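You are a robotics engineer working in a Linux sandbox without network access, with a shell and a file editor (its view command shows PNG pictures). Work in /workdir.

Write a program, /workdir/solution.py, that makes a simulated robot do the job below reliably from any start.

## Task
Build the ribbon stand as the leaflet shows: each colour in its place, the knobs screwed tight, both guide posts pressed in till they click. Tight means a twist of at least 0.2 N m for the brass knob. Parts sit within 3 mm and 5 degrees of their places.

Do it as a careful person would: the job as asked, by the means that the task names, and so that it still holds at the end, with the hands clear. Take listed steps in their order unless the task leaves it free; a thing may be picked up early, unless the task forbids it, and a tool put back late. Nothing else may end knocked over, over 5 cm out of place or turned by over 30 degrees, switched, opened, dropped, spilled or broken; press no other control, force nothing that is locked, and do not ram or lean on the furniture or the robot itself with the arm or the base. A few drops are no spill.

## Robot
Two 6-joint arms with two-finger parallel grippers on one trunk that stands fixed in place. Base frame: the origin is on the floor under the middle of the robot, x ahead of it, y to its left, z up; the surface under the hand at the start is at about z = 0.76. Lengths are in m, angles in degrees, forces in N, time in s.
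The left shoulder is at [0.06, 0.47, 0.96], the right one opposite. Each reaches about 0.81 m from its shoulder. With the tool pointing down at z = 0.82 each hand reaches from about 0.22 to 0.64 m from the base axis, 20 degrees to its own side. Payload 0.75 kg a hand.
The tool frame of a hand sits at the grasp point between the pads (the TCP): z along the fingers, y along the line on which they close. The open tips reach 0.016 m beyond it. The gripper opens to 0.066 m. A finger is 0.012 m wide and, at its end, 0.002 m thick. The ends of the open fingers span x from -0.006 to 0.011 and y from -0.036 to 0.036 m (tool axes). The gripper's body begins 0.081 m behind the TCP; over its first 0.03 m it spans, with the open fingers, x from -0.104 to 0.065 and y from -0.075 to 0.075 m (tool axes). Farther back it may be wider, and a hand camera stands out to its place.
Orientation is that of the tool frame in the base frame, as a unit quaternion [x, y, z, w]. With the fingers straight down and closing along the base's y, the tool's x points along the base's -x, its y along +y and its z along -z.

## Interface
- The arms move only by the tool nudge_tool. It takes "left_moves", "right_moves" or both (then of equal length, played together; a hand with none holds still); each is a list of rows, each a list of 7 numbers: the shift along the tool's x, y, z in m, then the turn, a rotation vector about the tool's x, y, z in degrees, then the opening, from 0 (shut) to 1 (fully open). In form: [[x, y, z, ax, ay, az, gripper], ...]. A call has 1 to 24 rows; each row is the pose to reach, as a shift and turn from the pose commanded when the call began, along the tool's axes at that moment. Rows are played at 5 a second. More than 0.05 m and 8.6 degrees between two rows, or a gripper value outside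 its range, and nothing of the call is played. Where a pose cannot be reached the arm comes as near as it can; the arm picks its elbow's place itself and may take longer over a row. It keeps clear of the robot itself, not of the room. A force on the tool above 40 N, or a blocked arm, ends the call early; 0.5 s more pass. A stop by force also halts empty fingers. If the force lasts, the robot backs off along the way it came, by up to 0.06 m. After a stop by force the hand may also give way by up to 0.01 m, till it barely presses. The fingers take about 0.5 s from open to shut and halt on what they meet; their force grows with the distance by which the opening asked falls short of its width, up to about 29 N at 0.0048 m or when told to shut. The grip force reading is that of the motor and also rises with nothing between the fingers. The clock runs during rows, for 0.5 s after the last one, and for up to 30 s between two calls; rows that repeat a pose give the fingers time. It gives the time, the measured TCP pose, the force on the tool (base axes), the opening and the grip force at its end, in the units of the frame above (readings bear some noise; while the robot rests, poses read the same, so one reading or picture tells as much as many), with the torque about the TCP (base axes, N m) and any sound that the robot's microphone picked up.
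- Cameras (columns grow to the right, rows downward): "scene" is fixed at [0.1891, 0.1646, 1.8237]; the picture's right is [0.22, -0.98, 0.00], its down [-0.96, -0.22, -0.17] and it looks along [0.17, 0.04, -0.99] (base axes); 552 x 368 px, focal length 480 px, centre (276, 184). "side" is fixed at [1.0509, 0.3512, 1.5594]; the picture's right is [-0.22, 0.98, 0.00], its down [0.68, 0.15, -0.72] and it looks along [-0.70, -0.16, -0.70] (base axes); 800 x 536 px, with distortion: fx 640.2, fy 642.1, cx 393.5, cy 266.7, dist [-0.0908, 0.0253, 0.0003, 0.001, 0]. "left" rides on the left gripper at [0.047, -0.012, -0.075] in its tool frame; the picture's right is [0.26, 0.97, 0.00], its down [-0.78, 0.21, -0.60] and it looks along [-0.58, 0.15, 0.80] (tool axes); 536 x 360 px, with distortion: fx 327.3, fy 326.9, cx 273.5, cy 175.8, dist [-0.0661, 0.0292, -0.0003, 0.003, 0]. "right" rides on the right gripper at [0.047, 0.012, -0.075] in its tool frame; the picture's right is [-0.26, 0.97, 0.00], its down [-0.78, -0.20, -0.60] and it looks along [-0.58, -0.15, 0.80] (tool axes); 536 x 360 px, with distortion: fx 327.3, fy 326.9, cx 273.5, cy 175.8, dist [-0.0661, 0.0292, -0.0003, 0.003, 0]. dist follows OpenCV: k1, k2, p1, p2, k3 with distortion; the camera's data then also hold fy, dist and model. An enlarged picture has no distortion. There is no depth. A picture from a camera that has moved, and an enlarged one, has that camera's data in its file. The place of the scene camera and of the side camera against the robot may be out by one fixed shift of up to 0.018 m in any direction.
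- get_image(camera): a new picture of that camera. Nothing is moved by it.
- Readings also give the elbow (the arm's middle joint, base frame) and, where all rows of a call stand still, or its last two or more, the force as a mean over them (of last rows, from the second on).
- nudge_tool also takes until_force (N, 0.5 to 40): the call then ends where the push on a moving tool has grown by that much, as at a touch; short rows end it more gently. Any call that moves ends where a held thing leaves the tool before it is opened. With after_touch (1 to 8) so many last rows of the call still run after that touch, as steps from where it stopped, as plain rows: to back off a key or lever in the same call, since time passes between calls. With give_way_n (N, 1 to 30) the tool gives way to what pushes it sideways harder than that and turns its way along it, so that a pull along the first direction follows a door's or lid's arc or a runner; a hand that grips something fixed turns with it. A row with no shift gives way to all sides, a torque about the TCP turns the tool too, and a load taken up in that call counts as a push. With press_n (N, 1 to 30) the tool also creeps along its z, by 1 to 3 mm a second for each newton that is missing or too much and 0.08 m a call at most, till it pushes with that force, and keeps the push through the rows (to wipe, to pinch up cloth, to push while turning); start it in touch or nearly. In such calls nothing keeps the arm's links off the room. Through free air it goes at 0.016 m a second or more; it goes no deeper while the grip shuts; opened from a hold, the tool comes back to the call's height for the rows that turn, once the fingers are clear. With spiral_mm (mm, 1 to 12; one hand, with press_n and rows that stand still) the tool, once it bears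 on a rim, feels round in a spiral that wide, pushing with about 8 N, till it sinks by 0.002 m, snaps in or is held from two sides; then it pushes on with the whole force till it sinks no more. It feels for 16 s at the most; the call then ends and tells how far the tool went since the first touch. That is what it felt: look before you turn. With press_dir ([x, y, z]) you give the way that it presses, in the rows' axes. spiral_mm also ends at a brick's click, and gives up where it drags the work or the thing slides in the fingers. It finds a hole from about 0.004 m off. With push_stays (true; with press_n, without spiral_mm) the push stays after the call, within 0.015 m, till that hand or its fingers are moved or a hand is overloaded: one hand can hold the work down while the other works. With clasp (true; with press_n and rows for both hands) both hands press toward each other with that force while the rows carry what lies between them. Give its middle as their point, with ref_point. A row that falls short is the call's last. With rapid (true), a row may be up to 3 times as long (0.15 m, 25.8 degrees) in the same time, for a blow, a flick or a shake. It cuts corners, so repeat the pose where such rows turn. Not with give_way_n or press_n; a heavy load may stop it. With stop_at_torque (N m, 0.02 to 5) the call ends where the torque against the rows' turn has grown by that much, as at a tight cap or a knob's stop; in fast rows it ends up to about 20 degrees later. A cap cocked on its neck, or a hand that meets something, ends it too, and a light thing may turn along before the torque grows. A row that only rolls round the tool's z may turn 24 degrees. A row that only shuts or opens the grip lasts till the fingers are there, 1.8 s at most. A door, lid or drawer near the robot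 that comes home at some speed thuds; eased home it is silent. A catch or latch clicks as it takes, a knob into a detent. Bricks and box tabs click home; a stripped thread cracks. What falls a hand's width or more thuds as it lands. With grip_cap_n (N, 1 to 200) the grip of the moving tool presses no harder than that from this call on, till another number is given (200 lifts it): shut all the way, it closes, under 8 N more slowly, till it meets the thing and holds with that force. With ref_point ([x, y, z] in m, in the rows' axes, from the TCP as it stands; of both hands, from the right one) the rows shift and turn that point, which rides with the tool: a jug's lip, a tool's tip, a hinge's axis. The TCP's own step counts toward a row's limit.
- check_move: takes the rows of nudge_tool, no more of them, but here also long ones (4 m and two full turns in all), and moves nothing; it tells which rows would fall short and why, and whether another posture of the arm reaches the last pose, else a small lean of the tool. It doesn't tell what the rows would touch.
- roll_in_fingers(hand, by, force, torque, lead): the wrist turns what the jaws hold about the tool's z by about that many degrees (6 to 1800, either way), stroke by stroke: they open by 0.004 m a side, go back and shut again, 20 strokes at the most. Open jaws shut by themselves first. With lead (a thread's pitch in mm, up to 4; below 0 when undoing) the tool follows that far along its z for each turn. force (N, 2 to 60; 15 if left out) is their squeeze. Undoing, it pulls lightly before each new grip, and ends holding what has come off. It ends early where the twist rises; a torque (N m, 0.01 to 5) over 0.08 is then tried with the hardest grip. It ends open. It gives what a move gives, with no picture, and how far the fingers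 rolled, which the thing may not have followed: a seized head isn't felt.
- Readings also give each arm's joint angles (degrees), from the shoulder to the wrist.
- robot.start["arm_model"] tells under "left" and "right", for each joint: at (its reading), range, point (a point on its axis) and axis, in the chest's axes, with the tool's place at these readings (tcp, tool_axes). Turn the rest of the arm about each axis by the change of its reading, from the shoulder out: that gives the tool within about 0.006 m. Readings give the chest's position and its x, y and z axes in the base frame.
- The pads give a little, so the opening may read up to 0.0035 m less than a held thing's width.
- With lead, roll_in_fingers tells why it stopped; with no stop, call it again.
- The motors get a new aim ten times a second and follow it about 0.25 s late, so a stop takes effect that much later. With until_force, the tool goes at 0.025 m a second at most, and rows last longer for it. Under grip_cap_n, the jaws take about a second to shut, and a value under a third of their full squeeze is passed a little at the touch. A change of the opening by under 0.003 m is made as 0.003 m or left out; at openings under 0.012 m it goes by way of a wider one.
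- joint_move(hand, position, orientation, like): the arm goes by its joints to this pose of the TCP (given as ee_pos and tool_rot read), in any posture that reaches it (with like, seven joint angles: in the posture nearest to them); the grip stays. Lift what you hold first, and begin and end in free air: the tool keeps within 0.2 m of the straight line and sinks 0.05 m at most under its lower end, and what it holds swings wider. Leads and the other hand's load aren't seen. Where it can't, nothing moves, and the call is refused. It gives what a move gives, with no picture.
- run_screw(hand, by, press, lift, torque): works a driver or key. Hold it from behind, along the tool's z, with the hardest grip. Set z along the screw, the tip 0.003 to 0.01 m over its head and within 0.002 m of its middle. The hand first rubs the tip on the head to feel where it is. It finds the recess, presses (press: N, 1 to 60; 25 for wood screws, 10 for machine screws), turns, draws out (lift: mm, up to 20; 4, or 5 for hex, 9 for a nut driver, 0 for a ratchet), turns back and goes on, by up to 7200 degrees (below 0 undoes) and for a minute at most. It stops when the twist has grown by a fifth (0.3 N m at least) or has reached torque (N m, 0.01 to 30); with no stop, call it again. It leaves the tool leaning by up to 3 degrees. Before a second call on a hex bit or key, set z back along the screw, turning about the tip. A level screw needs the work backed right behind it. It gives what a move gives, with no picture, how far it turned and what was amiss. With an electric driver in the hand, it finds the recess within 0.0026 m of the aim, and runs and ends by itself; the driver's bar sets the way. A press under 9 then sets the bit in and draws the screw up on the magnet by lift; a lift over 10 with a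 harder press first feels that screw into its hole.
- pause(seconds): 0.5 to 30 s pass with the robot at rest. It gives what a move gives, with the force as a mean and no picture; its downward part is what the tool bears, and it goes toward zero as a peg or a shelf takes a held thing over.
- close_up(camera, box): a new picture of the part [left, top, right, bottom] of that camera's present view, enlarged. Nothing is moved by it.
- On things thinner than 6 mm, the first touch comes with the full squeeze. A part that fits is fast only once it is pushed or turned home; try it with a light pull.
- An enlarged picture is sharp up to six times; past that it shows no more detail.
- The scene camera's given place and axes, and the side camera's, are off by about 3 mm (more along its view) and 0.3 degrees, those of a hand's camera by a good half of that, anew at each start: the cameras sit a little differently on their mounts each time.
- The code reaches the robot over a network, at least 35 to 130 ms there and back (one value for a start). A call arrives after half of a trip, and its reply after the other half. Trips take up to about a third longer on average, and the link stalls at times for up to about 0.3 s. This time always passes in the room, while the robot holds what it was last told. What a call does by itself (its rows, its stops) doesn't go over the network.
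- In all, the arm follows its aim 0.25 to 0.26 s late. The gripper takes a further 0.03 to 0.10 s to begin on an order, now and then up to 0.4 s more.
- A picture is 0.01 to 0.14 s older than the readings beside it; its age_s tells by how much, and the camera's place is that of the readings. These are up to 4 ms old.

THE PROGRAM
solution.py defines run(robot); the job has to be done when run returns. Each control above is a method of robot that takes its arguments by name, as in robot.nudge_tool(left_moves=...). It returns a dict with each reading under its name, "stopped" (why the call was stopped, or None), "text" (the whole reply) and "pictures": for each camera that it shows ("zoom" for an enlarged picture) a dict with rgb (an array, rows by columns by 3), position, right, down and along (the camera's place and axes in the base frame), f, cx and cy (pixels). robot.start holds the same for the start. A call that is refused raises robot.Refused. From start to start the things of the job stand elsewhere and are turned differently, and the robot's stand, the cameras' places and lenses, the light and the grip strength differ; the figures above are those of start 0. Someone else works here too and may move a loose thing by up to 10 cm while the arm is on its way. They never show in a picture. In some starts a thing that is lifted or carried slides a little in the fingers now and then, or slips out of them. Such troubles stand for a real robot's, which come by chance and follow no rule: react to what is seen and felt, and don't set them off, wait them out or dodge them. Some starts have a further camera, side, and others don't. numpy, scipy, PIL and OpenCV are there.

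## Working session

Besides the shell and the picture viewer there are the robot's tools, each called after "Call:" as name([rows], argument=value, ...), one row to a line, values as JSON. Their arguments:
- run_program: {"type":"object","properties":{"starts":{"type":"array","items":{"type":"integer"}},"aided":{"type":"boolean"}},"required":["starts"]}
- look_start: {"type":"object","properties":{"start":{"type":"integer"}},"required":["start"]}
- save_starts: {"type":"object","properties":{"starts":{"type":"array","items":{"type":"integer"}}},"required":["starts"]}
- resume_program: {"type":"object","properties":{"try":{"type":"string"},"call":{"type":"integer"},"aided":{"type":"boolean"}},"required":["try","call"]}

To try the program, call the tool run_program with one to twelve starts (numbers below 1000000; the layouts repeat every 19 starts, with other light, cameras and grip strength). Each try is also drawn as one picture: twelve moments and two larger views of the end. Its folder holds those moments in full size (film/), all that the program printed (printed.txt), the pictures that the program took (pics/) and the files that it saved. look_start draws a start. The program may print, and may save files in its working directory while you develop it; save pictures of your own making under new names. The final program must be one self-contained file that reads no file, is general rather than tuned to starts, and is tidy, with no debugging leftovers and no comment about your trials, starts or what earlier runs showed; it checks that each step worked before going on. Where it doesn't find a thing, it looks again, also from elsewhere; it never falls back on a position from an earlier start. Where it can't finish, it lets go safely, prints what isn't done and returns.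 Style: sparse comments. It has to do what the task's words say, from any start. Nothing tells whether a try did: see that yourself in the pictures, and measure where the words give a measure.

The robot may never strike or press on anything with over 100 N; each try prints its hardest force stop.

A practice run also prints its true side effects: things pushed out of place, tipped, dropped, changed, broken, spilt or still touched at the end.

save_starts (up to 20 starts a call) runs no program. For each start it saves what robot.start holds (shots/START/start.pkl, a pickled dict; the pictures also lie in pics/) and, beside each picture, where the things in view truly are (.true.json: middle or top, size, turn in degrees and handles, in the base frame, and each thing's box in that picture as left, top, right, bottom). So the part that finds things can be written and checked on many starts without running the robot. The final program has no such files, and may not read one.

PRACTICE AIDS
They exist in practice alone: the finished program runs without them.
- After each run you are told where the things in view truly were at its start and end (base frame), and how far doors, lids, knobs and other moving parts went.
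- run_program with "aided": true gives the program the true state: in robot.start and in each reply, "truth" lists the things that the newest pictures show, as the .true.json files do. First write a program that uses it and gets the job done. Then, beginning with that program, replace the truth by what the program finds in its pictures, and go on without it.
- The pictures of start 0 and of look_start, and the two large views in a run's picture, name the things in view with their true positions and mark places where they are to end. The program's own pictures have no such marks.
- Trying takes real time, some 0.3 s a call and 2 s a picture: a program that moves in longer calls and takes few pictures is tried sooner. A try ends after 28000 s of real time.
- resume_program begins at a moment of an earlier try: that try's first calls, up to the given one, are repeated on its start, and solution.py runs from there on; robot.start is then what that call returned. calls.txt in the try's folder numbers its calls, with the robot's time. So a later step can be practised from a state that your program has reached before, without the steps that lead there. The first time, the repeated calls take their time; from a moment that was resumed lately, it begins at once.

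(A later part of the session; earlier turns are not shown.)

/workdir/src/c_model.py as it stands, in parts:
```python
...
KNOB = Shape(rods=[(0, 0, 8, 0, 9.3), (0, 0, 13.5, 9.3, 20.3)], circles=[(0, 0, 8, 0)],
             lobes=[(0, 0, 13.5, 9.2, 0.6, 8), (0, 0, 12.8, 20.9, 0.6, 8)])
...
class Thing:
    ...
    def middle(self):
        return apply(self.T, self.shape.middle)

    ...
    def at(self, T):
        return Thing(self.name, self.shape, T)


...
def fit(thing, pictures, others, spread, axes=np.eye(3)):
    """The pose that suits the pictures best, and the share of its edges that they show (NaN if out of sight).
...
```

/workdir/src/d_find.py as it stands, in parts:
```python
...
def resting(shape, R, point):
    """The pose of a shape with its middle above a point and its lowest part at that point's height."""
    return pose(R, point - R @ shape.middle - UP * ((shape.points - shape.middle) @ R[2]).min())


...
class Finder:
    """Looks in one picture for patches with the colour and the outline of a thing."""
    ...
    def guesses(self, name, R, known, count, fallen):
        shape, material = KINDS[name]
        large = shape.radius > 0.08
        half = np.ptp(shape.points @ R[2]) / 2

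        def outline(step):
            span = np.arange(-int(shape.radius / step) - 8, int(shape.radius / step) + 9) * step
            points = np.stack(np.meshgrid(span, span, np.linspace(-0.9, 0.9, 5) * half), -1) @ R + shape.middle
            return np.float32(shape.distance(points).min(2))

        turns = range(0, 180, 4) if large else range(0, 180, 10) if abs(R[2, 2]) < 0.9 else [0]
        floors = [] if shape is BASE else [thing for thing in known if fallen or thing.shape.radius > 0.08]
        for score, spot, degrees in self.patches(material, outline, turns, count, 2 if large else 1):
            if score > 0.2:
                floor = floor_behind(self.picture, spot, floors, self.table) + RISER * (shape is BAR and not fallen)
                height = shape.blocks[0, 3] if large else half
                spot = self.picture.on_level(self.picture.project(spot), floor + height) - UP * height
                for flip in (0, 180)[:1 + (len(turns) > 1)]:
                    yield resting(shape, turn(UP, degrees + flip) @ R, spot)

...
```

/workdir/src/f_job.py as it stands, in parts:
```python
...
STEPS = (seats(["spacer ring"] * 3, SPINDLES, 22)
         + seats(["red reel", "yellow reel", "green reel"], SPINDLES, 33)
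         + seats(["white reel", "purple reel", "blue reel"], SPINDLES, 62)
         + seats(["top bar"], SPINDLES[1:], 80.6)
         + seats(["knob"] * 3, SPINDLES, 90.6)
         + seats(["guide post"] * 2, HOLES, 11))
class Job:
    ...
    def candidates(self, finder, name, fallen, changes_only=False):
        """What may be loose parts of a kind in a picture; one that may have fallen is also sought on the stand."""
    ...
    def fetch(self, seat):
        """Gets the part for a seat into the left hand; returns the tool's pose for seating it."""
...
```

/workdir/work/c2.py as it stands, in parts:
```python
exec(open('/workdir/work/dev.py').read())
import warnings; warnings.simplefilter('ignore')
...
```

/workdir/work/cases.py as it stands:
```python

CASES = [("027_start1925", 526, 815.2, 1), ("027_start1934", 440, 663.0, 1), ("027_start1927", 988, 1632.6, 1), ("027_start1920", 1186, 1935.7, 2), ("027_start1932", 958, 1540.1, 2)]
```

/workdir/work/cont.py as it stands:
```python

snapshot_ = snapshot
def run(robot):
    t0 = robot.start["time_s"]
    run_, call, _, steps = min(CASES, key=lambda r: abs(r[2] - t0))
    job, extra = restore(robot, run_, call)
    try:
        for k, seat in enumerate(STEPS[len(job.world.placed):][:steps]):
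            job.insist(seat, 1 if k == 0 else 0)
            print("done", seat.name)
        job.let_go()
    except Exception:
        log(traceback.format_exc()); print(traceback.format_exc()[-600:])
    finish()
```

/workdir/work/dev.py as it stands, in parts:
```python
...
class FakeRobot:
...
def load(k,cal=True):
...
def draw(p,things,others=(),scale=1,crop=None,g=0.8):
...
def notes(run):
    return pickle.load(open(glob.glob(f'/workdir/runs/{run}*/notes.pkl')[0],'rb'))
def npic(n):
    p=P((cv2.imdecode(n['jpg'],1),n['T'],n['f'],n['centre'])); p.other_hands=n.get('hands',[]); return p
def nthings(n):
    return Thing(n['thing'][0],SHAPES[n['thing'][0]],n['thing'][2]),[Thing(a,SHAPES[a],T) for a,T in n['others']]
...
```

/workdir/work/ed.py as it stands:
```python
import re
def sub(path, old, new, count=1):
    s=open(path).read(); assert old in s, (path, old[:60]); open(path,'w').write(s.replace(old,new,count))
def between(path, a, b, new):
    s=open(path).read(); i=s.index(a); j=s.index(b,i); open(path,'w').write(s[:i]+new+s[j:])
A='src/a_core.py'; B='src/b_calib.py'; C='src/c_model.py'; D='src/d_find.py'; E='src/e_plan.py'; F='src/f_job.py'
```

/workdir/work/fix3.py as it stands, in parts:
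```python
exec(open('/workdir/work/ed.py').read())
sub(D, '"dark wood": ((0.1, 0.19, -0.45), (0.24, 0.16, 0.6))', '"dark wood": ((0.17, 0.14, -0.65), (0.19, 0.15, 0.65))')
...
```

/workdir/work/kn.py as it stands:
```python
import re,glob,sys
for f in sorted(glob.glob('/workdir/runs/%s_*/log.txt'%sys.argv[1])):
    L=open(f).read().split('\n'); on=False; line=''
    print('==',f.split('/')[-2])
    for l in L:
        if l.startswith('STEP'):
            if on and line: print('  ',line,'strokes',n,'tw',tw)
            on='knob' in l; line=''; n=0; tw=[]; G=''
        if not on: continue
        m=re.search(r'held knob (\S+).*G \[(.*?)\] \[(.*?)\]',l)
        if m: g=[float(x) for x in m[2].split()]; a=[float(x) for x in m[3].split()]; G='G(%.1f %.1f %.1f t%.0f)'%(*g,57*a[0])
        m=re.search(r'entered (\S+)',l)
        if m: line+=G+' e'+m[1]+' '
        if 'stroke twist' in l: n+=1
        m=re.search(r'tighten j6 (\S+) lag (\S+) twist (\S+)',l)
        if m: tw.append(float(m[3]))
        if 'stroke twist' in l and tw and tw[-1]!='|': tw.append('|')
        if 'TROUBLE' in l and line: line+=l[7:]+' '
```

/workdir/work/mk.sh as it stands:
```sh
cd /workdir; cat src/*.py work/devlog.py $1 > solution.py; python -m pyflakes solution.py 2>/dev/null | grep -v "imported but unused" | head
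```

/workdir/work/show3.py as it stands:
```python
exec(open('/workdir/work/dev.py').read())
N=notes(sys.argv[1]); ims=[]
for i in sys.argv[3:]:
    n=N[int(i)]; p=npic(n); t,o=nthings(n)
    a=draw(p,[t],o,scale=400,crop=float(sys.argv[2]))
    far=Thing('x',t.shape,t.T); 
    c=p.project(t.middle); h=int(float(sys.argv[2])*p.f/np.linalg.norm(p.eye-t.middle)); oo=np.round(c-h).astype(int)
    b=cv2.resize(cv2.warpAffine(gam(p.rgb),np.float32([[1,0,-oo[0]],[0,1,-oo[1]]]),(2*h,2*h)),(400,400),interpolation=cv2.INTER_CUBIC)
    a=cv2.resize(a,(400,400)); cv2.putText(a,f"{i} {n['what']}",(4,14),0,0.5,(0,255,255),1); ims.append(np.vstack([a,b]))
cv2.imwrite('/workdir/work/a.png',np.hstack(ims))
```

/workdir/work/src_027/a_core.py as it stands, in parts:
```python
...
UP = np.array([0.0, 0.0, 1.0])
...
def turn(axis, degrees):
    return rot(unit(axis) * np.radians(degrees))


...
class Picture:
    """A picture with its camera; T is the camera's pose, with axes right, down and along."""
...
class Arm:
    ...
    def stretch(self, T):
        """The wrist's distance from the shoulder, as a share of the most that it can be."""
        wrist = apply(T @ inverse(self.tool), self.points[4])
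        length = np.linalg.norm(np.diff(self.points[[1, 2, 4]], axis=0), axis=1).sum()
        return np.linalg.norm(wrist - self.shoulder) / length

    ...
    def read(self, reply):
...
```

Call:
resume_program(try="027_start1932", call=958)

```text
start 1932: the program ran to its end; ended at 4608 s after 1453 calls; force stops 0; side effects: none; picture: runs/037_start1932/film.png
truly, at the start (base frame, m): ribbon stand base middle [0.472, 0.291, 0.808], turned 25.0 degrees; spacer ring middle [0.507, 0.806, 0.765], turned 127.0 degrees; wide red reel middle [0.342, 0.627, 0.782], turned 0.0 degrees; narrow white reel middle [0.559, 0.125, 0.776], turned -175.0 degrees; spacer ring middle [0.425, 0.713, 0.773], turned 33.0 degrees; wide yellow reel middle [0.363, 0.487, 0.782], turned 7.0 degrees; narrow purple reel middle [0.372, 0.105, 0.776], turned -93.0 degrees; spacer ring middle [0.486, 0.478, 0.771], turned 14.0 degrees; wide green reel middle [0.338, 0.758, 0.782], turned 37.0 degrees; narrow blue reel middle [0.452, 0.101, 0.776], turned -93.0 degrees; top bar middle [0.494, 0.625, 0.781], turned -90.0 degrees; brass knob middle [0.395, 0.038, 0.778], turned 172.0 degrees; brass knob middle [0.525, -0.053, 0.778], turned -18.0 degrees; brass knob middle [0.515, -0.004, 0.778], turned 96.0 degrees; guide post middle [0.46, -0.005, 0.776], turned -168.0 degrees; guide post middle [0.515, 0.071, 0.776], turned -136.0 degrees
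truly, at the end (base frame, m): ribbon stand base middle [0.471, 0.294, 0.808], turned 27.0 degrees; spacer ring middle [0.537, 0.347, 0.787], turned 158.0 degrees; wide red reel middle [0.391, 0.274, 0.807], turned 30.0 degrees; narrow white reel middle [0.391, 0.273, 0.83], turned -114.0 degrees; spacer ring middle [0.463, 0.31, 0.787], turned 65.0 degrees; wide yellow reel middle [0.464, 0.31, 0.807], turned 83.0 degrees; narrow purple reel middle [0.464, 0.31, 0.83], turned 27.0 degrees; spacer ring middle [0.39, 0.273, 0.787], turned -38.0 degrees; wide green reel middle [0.537, 0.347, 0.807], turned -50.0 degrees; narrow blue reel middle [0.537, 0.347, 0.83], turned -16.0 degrees; top bar middle [0.464, 0.31, 0.845], turned -153.0 degrees; brass knob middle [0.39, 0.274, 0.86], turned -54.0 degrees; brass knob middle [0.463, 0.31, 0.86], turned 75.0 degrees; brass knob middle [0.582, 0.197, 0.774], turned -19.0 degrees; guide post middle [0.46, -0.002, 0.776], turned 102.0 degrees; guide post middle [0.514, 0.073, 0.776], turned 134.0 degrees
Trying again, as no knob is found
Trying again, as no knob is found
Trying again, as no knob is found
Trying again, as no knob is found
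Trying again, as no knob is found
Trying again, as no knob is found
Trying again, as no knob is found
Trying again, as no knob is found
Trying again, as no knob is found
Traceback (most recent call last):
  File "solution.py", line 2129, in run
    job.insist(seat, 1 if k == 0 else 0)
    ~~~~~~~~~~^^^^^^^^^^^^^^^^^^^^^^^^^^
  File "solution.py", line 2009, in insist
    raise Trouble("the %s could not be fitted" % seat.name)
<run_path>.Trouble: the knob could not be fitted
```

```bash
cd /workdir; grep -v "settled\|sunk\|push\|HEARD" runs/036_*/log.txt | cut -c1-170 | head -70; python work/kn.py 037; grep "regrip\|tips above" runs/037*/log.txt | head -40
```

```text
  #0 survey
  #1 fit base 0.73 [-0.4 -0.2  1. ] [ 0. -0.  0.] 
STEP guide post True
  SNAP 1010 step 1648.2 cpu 4
  #2 fit base 0.81 [ 0.4 -0.   0. ] [-0.1 -0.   0.1] 
    peg -0.0 -10.3
  #3 examined guide post 0.06 [0.16 0.14 0.03] [372. 303. 800.] 0.00 [0. 0. 0.] [0. 0. 0.] 
  plan None inf
  handover -90 6.0
  #4 fit guide post 0.60 [ 1.1 -0.2 -1. ] [ 1.  -0.9  0.6] 
    peg 5.1 -2.6
  #5 fit guide post 0.71 [-0.4 -0.2  0.6] [-0.1  0.   0.8] 
  gripped 0.0144 33.1 [-1.92 -0.06 -4.92]
  #6 held guide post 0.69 [-1.1  0.1 -1.4] [ 0.   0.2 -1. ] G [16.7 -0.3 13. ] [-1.    0.02  0.  ] w 14.4
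  #7 held guide post 0.83 [ 0.5 -0.1 -0.5] [0.  0.1 0.1] G [17.2 -0.4 12.4] [-1.    0.01  0.  ] w 14.4
  #8 offered post 0.72 [ 1.5 -0.3 -0.7] [-0.4 -0.4  0.1] 
  #9 offered post 0.72 [ 0.3 -0.2 -0.5] [-0.1 -0.2  0.1] 
  gripped 0.0144 [-0.29 -0.66  0.72]
  #10 held guide post 0.77 [ 0.2 -0.7  0.9] [-0.4  1.1 -0. ] G [ 4.1  0.7 62.1] [-0.02 -0.01 -1.  ] w 14.4
  SNAP 1063 fetched 1743.6 cpu 8
  #11 held guide post 0.75 [-0.1 -0.1 -0.1] [ 0.1  0.1 -0. ] G [ 4.1  0.6 62. ] [-0.02 -0.01 -1.  ] w 14.4
  #12 fit base 0.74 [-0.6  0.1  0. ] [0.  0.  0.1] 
  entered -10.2 [ 4.8  -0.79  0.83]
  #13 fit base 0.87 [-0.  -0.2 -0. ] [-0.   0.  -0.1] 
  #14 fit guide post 0.80 [ 0.4 -0.3  1.7] [ 0.2  0.  -0. ] 
  seat [-0.41  0.2   1.73] 0.2
  #15 fit base 0.83 [0.1 0.2 0.1] [ 0.  -0.  -0.1] 
  #16 fit guide post 0.83 [ 0.  -0.   0.5] [ 0.1  0.1 -0. ] 
  seat [-0.03  0.    0.45] 0.2
CPU 8.862183437
== 037_start1932
```

```bash
cd /workdir && grep -v "settled\|sunk\|push\|HEARD" runs/037_*/log.txt | cut -c1-220 | head -50
```

```text
  #0 survey
  #1 fit base 0.75 [ 0.2 -0.1 -0.6] [0.1 0.  0. ] 
STEP knob True
  SNAP 977 step 1544.5 cpu 4
  #2 fit base 0.69 [-0.6  1.   1.7] [-0.2  0.   0.2] 
  #3 examined knob 0.11 [0.3  0.15 0.17] [543. 354. 863.] 0.00 [0. 0. 0.] [0. 0. 0.] 
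  found guide post [('0.30', [463.0, 2.0, 776.0], '0.00'), ('0.14', [437.0, 6.0, 795.0], '-0.94'), ('0.02', [475.0, -8.0, 806.0], '-0.98'), ('0.01', [490.0, -28.0, 795.0], '1.00'), ('0.00', [402.0, -27.0, 798.0], '1.00')
    peg 3.1 -11.9
  #4 examined guide post 0.57 [0.56 0.59 0.56] [463.   2. 775.] 0.29 [0. 0. 0.] [0. 0. 0.] 
    peg 2.9 -12.0
  #5 examined guide post 0.58 [0.56 0.6  0.56] [463.   2. 775.] 0.29 [0. 0. 0.] [0. 0. 0.] 
    peg -7.4 -0.1
  #6 examined guide post 0.22 [0.39 0.14 0.3 ] [442.   4. 788.] 0.25 [0. 0. 0.] [0. 0. 0.] 
  found guide post [('0.42', [516.0, 77.0, 776.0], '0.01'), ('0.29', [363.0, 270.0, 866.0], '0.99'), ('0.25', [386.0, 258.0, 866.0], '1.00'), ('0.17', [391.0, 298.0, 866.0], '-0.99'), ('0.17', [377.0, 292.0, 846.0], '0.1
  found guide post [('0.26', [510.0, 70.0, 775.0], '0.06'), ('0.18', [521.0, 81.0, 774.0], '-0.24'), ('0.17', [497.0, 68.0, 796.0], '0.94'), ('0.00', [402.0, -27.0, 798.0], '1.00'), ('0.00', [492.0, -32.0, 797.0], '1.00'
    peg 3.9 -10.0
  #7 examined guide post 0.50 [0.47 0.55 0.45] [517.  78. 776.] 0.33 [0. 0. 0.] [0. 0. 0.] 
    peg -9.1 4.9
  #8 examined guide post 0.44 [0.47 0.42 0.46] [517.  78. 776.] 0.33 [0. 0. 0.] [0. 0. 0.] 
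    peg 2.9 -0.0
  #9 examined guide post 0.41 [0.42 0.41 0.4 ] [517.  79. 772.] 0.25 [0. 0. 0.] [0. 0. 0.] 
    peg -1.1 -10.9
  #10 examined guide post 0.28 [0.4  0.21 0.34] [497.  69. 797.] 0.23 [0. 0. 0.] [0. 0. 0.] 
  found knob [('0.27', [588.0, 198.0, 772.0], '0.38'), ('0.17', [414.0, 904.0, 769.0], '0.97')]
  found knob [('0.21', [587.0, 197.0, 772.0], '0.51')]
  #11 examined knob 0.34 [0.38 0.32 0.36] [589. 204. 771.] 0.35 [0. 0. 0.] [0. 0. 0.] 
  #12 examined knob 0.23 [0.38 0.26 0.2 ] [586. 197. 772.] 0.42 [0. 0. 0.] [0. 0. 0.] 
  found knob [('0.25', [382.0, 934.0, 773.0], '0.12'), ('0.24', [414.0, 906.0, 769.0], '1.00'), ('0.21', [453.0, 909.0, 773.0], '-0.05')]
  #13 examined knob 0.20 [0.29 0.13 0.28] [413. 904. 768.] 0.76 [0. 0. 0.] [0. 0. 0.] 
  #14 examined knob 0.24 [0.3  0.21 0.28] [382. 934. 773.] 0.79 [0. 0. 0.] [0. 0. 0.] 
  #15 examined knob 0.18 [0.26 0.12 0.25] [415. 905. 770.] 0.83 [0. 0. 0.] [0. 0. 0.] 
  #16 examined knob 0.19 [0.25 0.21 0.17] [452. 907. 772.] 0.67 [0. 0. 0.] [0. 0. 0.] 
  found knob [('0.27', [417.0, 907.0, 769.0], '1.00'), ('0.26', [456.0, 915.0, 769.0], '1.00'), ('0.21', [497.0, 921.0, 774.0], '0.03')]
  found knob [('0.26', [382.0, 935.0, 773.0], '0.08'), ('0.25', [416.0, 904.0, 773.0], '0.67'), ('0.21', [454.0, 910.0, 769.0], '0.98')]
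  #17 examined knob 0.14 [0.28 0.12 0.16] [414. 905. 768.] 0.83 [0. 0. 0.] [0. 0. 0.] 
  #18 examined knob 0.24 [0.3  0.2  0.27] [382. 936. 772.] 0.79 [0. 0. 0.] [0. 0. 0.] 
  #19 examined knob 0.20 [0.28 0.15 0.26] [417. 904. 772.] 0.85 [0. 0. 0.] [0. 0. 0.] 
  #20 examined knob 0.17 [0.25 0.17 0.17] [455. 912. 769.] 0.90 [0. 0. 0.] [0. 0. 0.] 
  found knob [('0.33', [407.0, 954.0, 772.0], '-0.13'), ('0.33', [479.0, 963.0, 771.0], '0.99'), ('0.27', [416.0, 904.0, 769.0], '0.96'), ('0.21', [470.0, 897.0, 773.0], '0.59')]
  #21 examined knob 0.13 [0.21 0.15 0.1 ] [456. 912. 770.] 0.93 [0. 0. 0.] [0. 0. 0.] 
  #22 examined knob 0.22 [0.34 0.15 0.29] [407. 956. 775.] 0.97 [0. 0. 0.] [0. 0. 0.] 
  #23 examined knob 0.21 [0.36 0.08 0.35] [478. 963. 771.] 0.94 [0. 0. 0.] [0. 0. 0.] 
  #24 examined knob 0.17 [0.29 0.19 0.16] [414. 906. 769.] 0.84 [0. 0. 0.] [0. 0. 0.] 
  found knob [('0.39', [473.0, 895.0, 773.0], '-0.14'), ('0.33', [460.0, 936.0, 774.0], '0.47'), ('0.33', [453.0, 914.0, 773.0], '-0.26')]
  #25 examined knob 0.08 [0.16 0.09 0.07] [498. 918. 774.] 0.77 [0. 0. 0.] [0. 0. 0.] 
  #26 examined knob 0.26 [0.42 0.16 0.35] [473. 895. 774.] 0.88 [0. 0. 0.] [0. 0. 0.] 
  #27 examined knob 0.22 [0.36 0.1  0.35] [459. 938. 774.] 0.87 [0. 0. 0.] [0. 0. 0.] 
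  #28 examined knob 0.25 [0.37 0.13 0.36] [454. 913. 772.] 0.91 [0. 0. 0.] [0. 0. 0.] 
  found knob [('0.04', [263.0, -154.0, 770.0], '1.00'), ('0.02', [397.0, -297.0, 773.0], '0.58')]
  found knob []
```

```bash
cd /workdir && grep "examined knob" runs/037_*/log.txt | grep " 58[0-9]\. \| 59[0-9]\. " | cut -c1-100 | head -20; python work/show3.py 037 0.035 11 12
```

```text
(no output)
```

View /workdir/work/a.png

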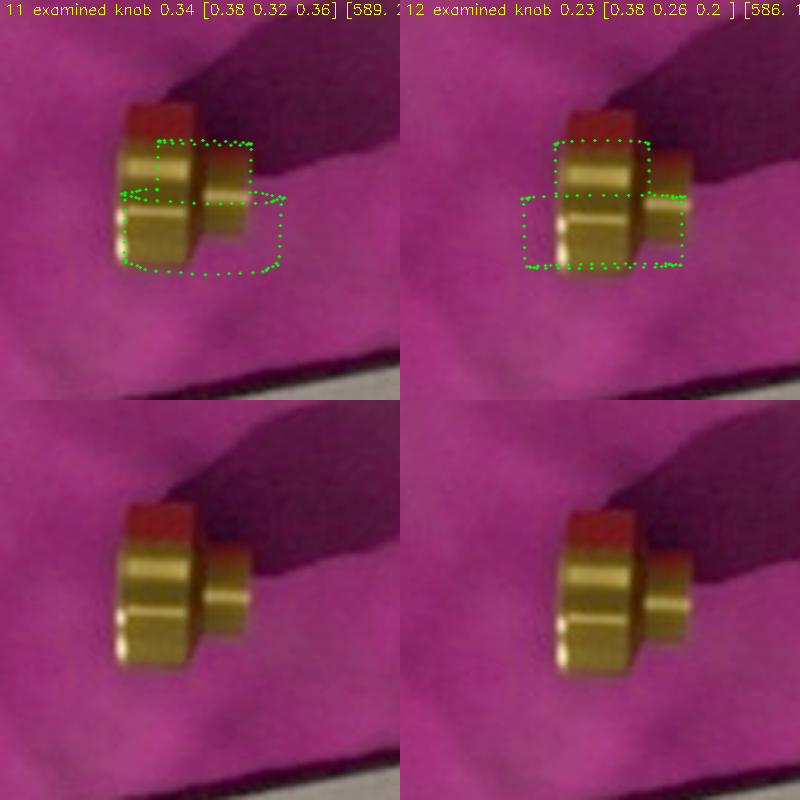

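```bash
cd /workdir && cat > work/fix4.py <<'EOF'
exec(open('/workdir/work/ed.py').read())
sub(D, '''                for flip in (0, 180)[:1 + (len(turns) > 1)]:
                    yield resting(shape, turn(UP, degrees + flip) @ R, spot)''', '''                for further in range(0, 360, 360 if len(turns) == 1 else 45 if shape is KNOB else 180):
                    yield resting(shape, turn(UP, degrees + further) @ R, spot)''')
EOF
python work/fix4.py; cat >> work/dev.py <<'EOF'
def refpic(run):
    ref = pickle.load(open(glob.glob("/workdir/runs/%s*/ref.pkl" % run)[0], "rb"))
    r = Picture.__new__(Picture); r.__dict__.update(ref["d"]); r.rgb = cv2.imdecode(ref["jpg"], 1); return r
def snap(run, count):
    ref = pickle.load(open(glob.glob("/workdir/runs/%s*/ref.pkl" % run)[0], "rb"))
    G = globals()
    table = {n: v for n, v in G.items() if isinstance(v, Shape) or (isinstance(v, type) and n in ("Job", "Arm", "World", "Thing", "Hold", "Overhead", "Picture"))}
    table.update({"step%d" % k: s for k, s in enumerate(STEPS)}); table.update(robot=FakeRobot(ref["start"]), reference=refpic(run))
    class U(pickle.Unpickler):
        def persistent_load(self, n): return table[n]
    return U(open(glob.glob("/workdir/runs/%s*/snap%d.pkl" % (run, count))[0], "rb")).load()[0]
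EOF
cat > work/c3.py <<'EOF'
exec(open('/workdir/work/dev.py').read())
N=notes('037'); j=snap('027_start1932',958); w=j.world
t,o=nthings(N[11]); p=npic(N[11])
area=np.repeat(t.middle[:2],2)+np.array([-1,1,-1,1])*(t.shape.radius+0.035)
t0=time.time(); f=Finder(p,j.reference,w.table,area); c=j.candidates(f,'knob',True); print(time.time()-t0)
th=c[0][1]; print(th.axis)
for s in ([4,4,3,5,5,12],[2,2,2,3,3,3]):
    th.T,sup=fit(th,[p],o,s); print(sup,th.middle*1000,th.axis)
cv2.imwrite('/workdir/work/a.png',draw(p,[th],o,scale=400,crop=0.035))
t0=time.time(); f=Finder(npic(N[0]),j.reference,w.table); c2=j.candidates(f,'knob',True,True); print(time.time()-t0, c2[0][1].axis)
w.loose.append(th)
class Done(Exception): pass
def pick(arm,thing,hold,tool): w.loose.remove(thing); j.tmp=thing; print(' pick',arm.name,hold.pitch,arm.stretch(tool)); return True
def set_down(arm,T,tool):
    t=j.tmp.at(T); w.loose.append(t); return t
j.pick,j.set_down,j.inspect_base=pick,set_down,lambda *a:None
j.fetch(STEPS[len(w.placed)])
EOF
OMP_NUM_THREADS=1 python work/c3.py
```

```text
  found knob [('0.39', [585.0, 202.0, 773.0], '0.02')]
1.6463282108306885
[-0.33 -0.94  0.02]
0.6445672146802336 [584.73 201.65 773.18] [-0.34 -0.94  0.02]
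0.6606624151633425 [584.67 201.68 773.37] [-0.34 -0.94  0.02]
  found knob [('0.35', [585.0, 201.0, 773.0], '0.01'), ('0.13', [441.0, 324.0, 852.0], '0.14'), ('0.03', [549.0, 390.0, 794.0], '0.33'), ('0.02', [541.0, 354.0, 859.0], '0.99')]
4.512139320373535 [-0.3  -0.95  0.01]
  plan None inf
  relay left 90 10.9 [357.82  22.82 781.28] [0.71 0.71 0.  ]
 pick left 90 0.8841907390290358
  plan None inf
  relay left 45 8.0 [365.    45.   767.78] [0. 0. 1.]
 pick left 45 0.8753535087248293
  plan 0 0.0
 pick left 0 0.8645116305248667
```

```bash
cd /workdir && sed -i 's/job.insist(seat, 1 if k == 0 else 0)/job.insist(seat, 7 if k == 0 else 0)/' work/cont.py && sed -i 's/958, 1540.1, 2)/958, 1540.1, 1)/' work/cases.py && sh work/mk.sh "work/cases.py work/cont.py"
```

```text
(no output)
```

Call:
resume_program(try="027_start1932", call=958)

```text
start 1932: the program ran to its end; ended at 1985 s after 244 calls; force stops 0; side effects: none; picture: runs/038_start1932/film.png
truly, at the start (base frame, m): ribbon stand base middle [0.472, 0.291, 0.808], turned 25.0 degrees; spacer ring middle [0.507, 0.806, 0.765], turned 127.0 degrees; wide red reel middle [0.342, 0.627, 0.782], turned 0.0 degrees; narrow white reel middle [0.559, 0.125, 0.776], turned -175.0 degrees; spacer ring middle [0.425, 0.713, 0.773], turned 33.0 degrees; wide yellow reel middle [0.363, 0.487, 0.782], turned 7.0 degrees; narrow purple reel middle [0.372, 0.105, 0.776], turned -93.0 degrees; spacer ring middle [0.486, 0.478, 0.771], turned 14.0 degrees; wide green reel middle [0.338, 0.758, 0.782], turned 37.0 degrees; narrow blue reel middle [0.452, 0.101, 0.776], turned -93.0 degrees; top bar middle [0.494, 0.625, 0.781], turned -90.0 degrees; brass knob middle [0.395, 0.038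, 0.778], turned 172.0 degrees; brass knob middle [0.525, -0.053, 0.778], turned -18.0 degrees; brass knob middle [0.515, -0.004, 0.778], turned 96.0 degrees; guide post middle [0.46, -0.005, 0.776], turned -168.0 degrees; guide post middle [0.515, 0.071, 0.776], turned -136.0 degrees
truly, at the end (base frame, m): ribbon stand base middle [0.471, 0.294, 0.808], turned 27.0 degrees; wide red reel middle [0.389, 0.273, 0.807], turned 32.0 degrees; narrow white reel middle [0.389, 0.273, 0.83], turned -113.0 degrees; wide yellow reel middle [0.464, 0.311, 0.807], turned 84.0 degrees; narrow purple reel middle [0.463, 0.311, 0.83], turned 27.0 degrees; wide green reel middle [0.535, 0.347, 0.807], turned -51.0 degrees; narrow blue reel middle [0.535, 0.347, 0.83], turned -17.0 degrees; top bar middle [0.464, 0.31, 0.845], turned -153.0 degrees; brass knob middle [0.389, 0.274, 0.86], turned -53.0 degrees; brass knob middle [0.463, 0.31, 0.86], turned 76.0 degrees; brass knob middle [0.536, 0.347, 0.86], turned 110.0 degrees; guide post middle [0.46, -0.002, 0.776], turned 102.0 degrees; guide post middle [0.514, 0.073, 0.776], turned 134.0 degrees
truly, parts that move: near lid corner tab turns from 90 (shut) to 0 (open) degrees: 0 at the start, 0 to 0 on the way, 0 at the end; near front hook tab turns from 90 (shut) to 0 (open) degrees: 36 at the start, 36 to 36 on the way, 36 at the end; near front hook tab turns from 90 (shut) to 0 (open) degrees: -0 at the start, -0 to -0 on the way, -0 at the end; front wall turns from 90 (shut) to 0 (open) degrees: 51.5 at the start, 51.5 to 51.5 on the way, 51.5 at the end
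done knob
```

```bash
cd /workdir; grep -v "settled\|sunk\|push\|HEARD\|peg\|guide post" runs/038_*/log.txt | cut -c1-170 | head -90
```

```text
  #0 survey
  #1 fit base 0.74 [ 0.2 -0.1 -0.7] [ 0.1  0.  -0. ] 
STEP knob True
  SNAP 977 step 1544.4 cpu 3
  #2 fit base 0.69 [-0.9  0.9  1.9] [-0.2  0.   0.2] 
  #3 examined knob 0.10 [0.3  0.13 0.14] [543. 353. 863.] 0.00 [0. 0. 0.] [0. 0. 0.] 
  found knob [('0.42', [585.0, 201.0, 773.0], '0.01'), ('0.18', [411.0, 899.0, 770.0], '0.66'), ('0.09', [397.0, 907.0, 774.0], '-0.06'), ('0.02', [541.0, 354.0, 860.0], 
  found knob [('0.46', [585.0, 202.0, 773.0], '-0.04')]
  #12 examined knob 0.68 [0.7  0.62 0.73] [584. 202. 774.] 0.45 [0. 0. 0.] [0. 0. 0.] 
  #13 examined knob 0.65 [0.7  0.61 0.69] [584. 202. 774.] 0.44 [0. 0. 0.] [0. 0. 0.] 
  plan None inf
  relay left 90 10.7 [357.82  22.82 781.28] [0.71 0.71 0.  ]
  #14 fit knob 0.53 [ 0.1  1.  -0. ] [ 1.  -2.2  3.8] 
  #15 fit knob 0.53 [-0.1  0.  -0.1] [-0.  -0.   0.9] 
  gripped 0.0265 33.0 [0.28 1.03 0.69]
  #16 held knob 0.57 [0.3 0.2 0.2] [ 0.1 -0.1 -0.2] G [-11.9   0.2   8.6] [ 1.    0.   -0.01] w 26.5
  #17 held knob 0.58 [-0.  -0.1  0.1] [ 0.   0.1 -0.8] G [-11.9   0.2   8.8] [ 1.   -0.01 -0.01] w 26.2
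  #18 fit knob 0.55 [-1.   1.   0.2] [ 1.4 -1.1 -4.7] 
  plan None inf
  relay left -45 7.6 [365.    30.   767.78] [0. 0. 1.]
  #19 fit knob 0.64 [ 0.2  2.  -0.5] [-1.6  0.9  3.1] 
  #20 fit knob 0.69 [-0.5 -0.2  0.1] [-0.6  0.6  0.1] 
  gripped 0.0262 32.8 [-0.54  1.46  0.35]
  #21 held knob 0.78 [-0.1  0.4 -0.2] [ 0.  -0.3 -0.8] G [13.8  0.4 19.2] [-0.69 -0.   -0.72] w 26.2
  #22 held knob 0.79 [ 0.1  0.  -0.5] [-0.  -0.  -0.6] G [13.8  0.3 18.8] [-0.69  0.01 -0.72] w 26.2
  #23 fit knob 0.69 [-0.8  2.2  0. ] [ 0.6 -1.4 -0.6] 
  plan 0 0.0
  #24 fit knob 0.66 [ 0.3 -0.4  0.9] [-1.9  1.2 -0.6] 
  #25 fit knob 0.65 [0.2 0.5 0.2] [0.4 0.4 0.4] 
  gripped 0.0262 32.4 [0.64 0.43 3.37]
  #26 held knob 0.83 [-1.2  0.2  0.4] [-0.   0.3  0. ] G [-1.8  0.4 17.1] [-0.   -0.02 -1.  ] w 26.2
  SNAP 1088 fetched 1758.0 cpu 27
  #27 held knob 0.76 [-0.2  0.   0.7] [-0.   0.2 -0.1] G [-2.   0.5 17.8] [-0.01 -0.02 -1.  ] w 26.2
  #28 fit base nan [-0.   0.  -0.1] [-0.   0.   0.1] 
  entered -1.6 [-0.04  0.12  5.14]
    stroke twist 0.04 w 26.2 [ 2.2 -0.6  4.3]
    tips above bar 6.3
    regrip [-0.31  0.01  3.35] tilt 1.5
    regrip [-0.94 -0.18  2.08] tilt 1.0
    stroke twist 0.06 w 26.2 [ 4.2 -1.9  8.5]
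    tips above bar 5.7
    regrip [-0.46 -1.18  4.66] tilt 1.1
    regrip [-1.19 -0.55 -0.17] tilt 0.3
    stroke twist 0.03 w 26.2 [2.8 0.1 4.2]
    tips above bar 9.4
    regrip [-0.82 -2.45  0.76] tilt 0.7
    stroke twist 0.09 w 26.2 [-0.9  0.2  2.4]
    tips above bar 7.7
    regrip [-1.98 -1.5   2.99] tilt 1.5
    stroke twist 0.05 w 26.2 [-4.4  0.1  5.4]
    tips above bar 5.0
    regrip [-1.2  -0.85  4.59] tilt 2.0
    regrip [ 0.48 -0.04 -0.83] tilt 1.0
    stroke twist 0.08 w 26.2 [ 0.3  0.1 11.7]
    tips above bar 8.1
    regrip [1.87 0.74 1.79] tilt 1.2
    tighten j6 104.1 lag 2.37 twist 0.27 w 26.2 [11.1 -2.2 14.2]
    tighten j6 106.4 lag 3.01 twist 0.38 w 26.2 [-1.  -0.9  9.1]
    tighten j6 109.7 lag 2.71 twist 0.35 w 26.2 [ 2.4 -1.2  8.5]
    tighten j6 112.3 lag 3.18 twist 0.48 w 26.2 [-1.1  0.9  5.9]
    stroke twist 0.48 w 26.2 [-1.1  0.9  5.9]
    tips above bar 6.0
  #29 fit base 0.75 [-0.5 -0.  -0. ] [0.  0.1 0.2] 
  #30 fit knob 0.73 [-0.   0.1 -1.1] [-0.3 -0.5 14.8] 
  seat [ 0.03  0.09 -1.11] 0.6
CPU 27.303588033
```

```bash
cd /workdir && sh work/mk.sh
```

```text
(no output)
```

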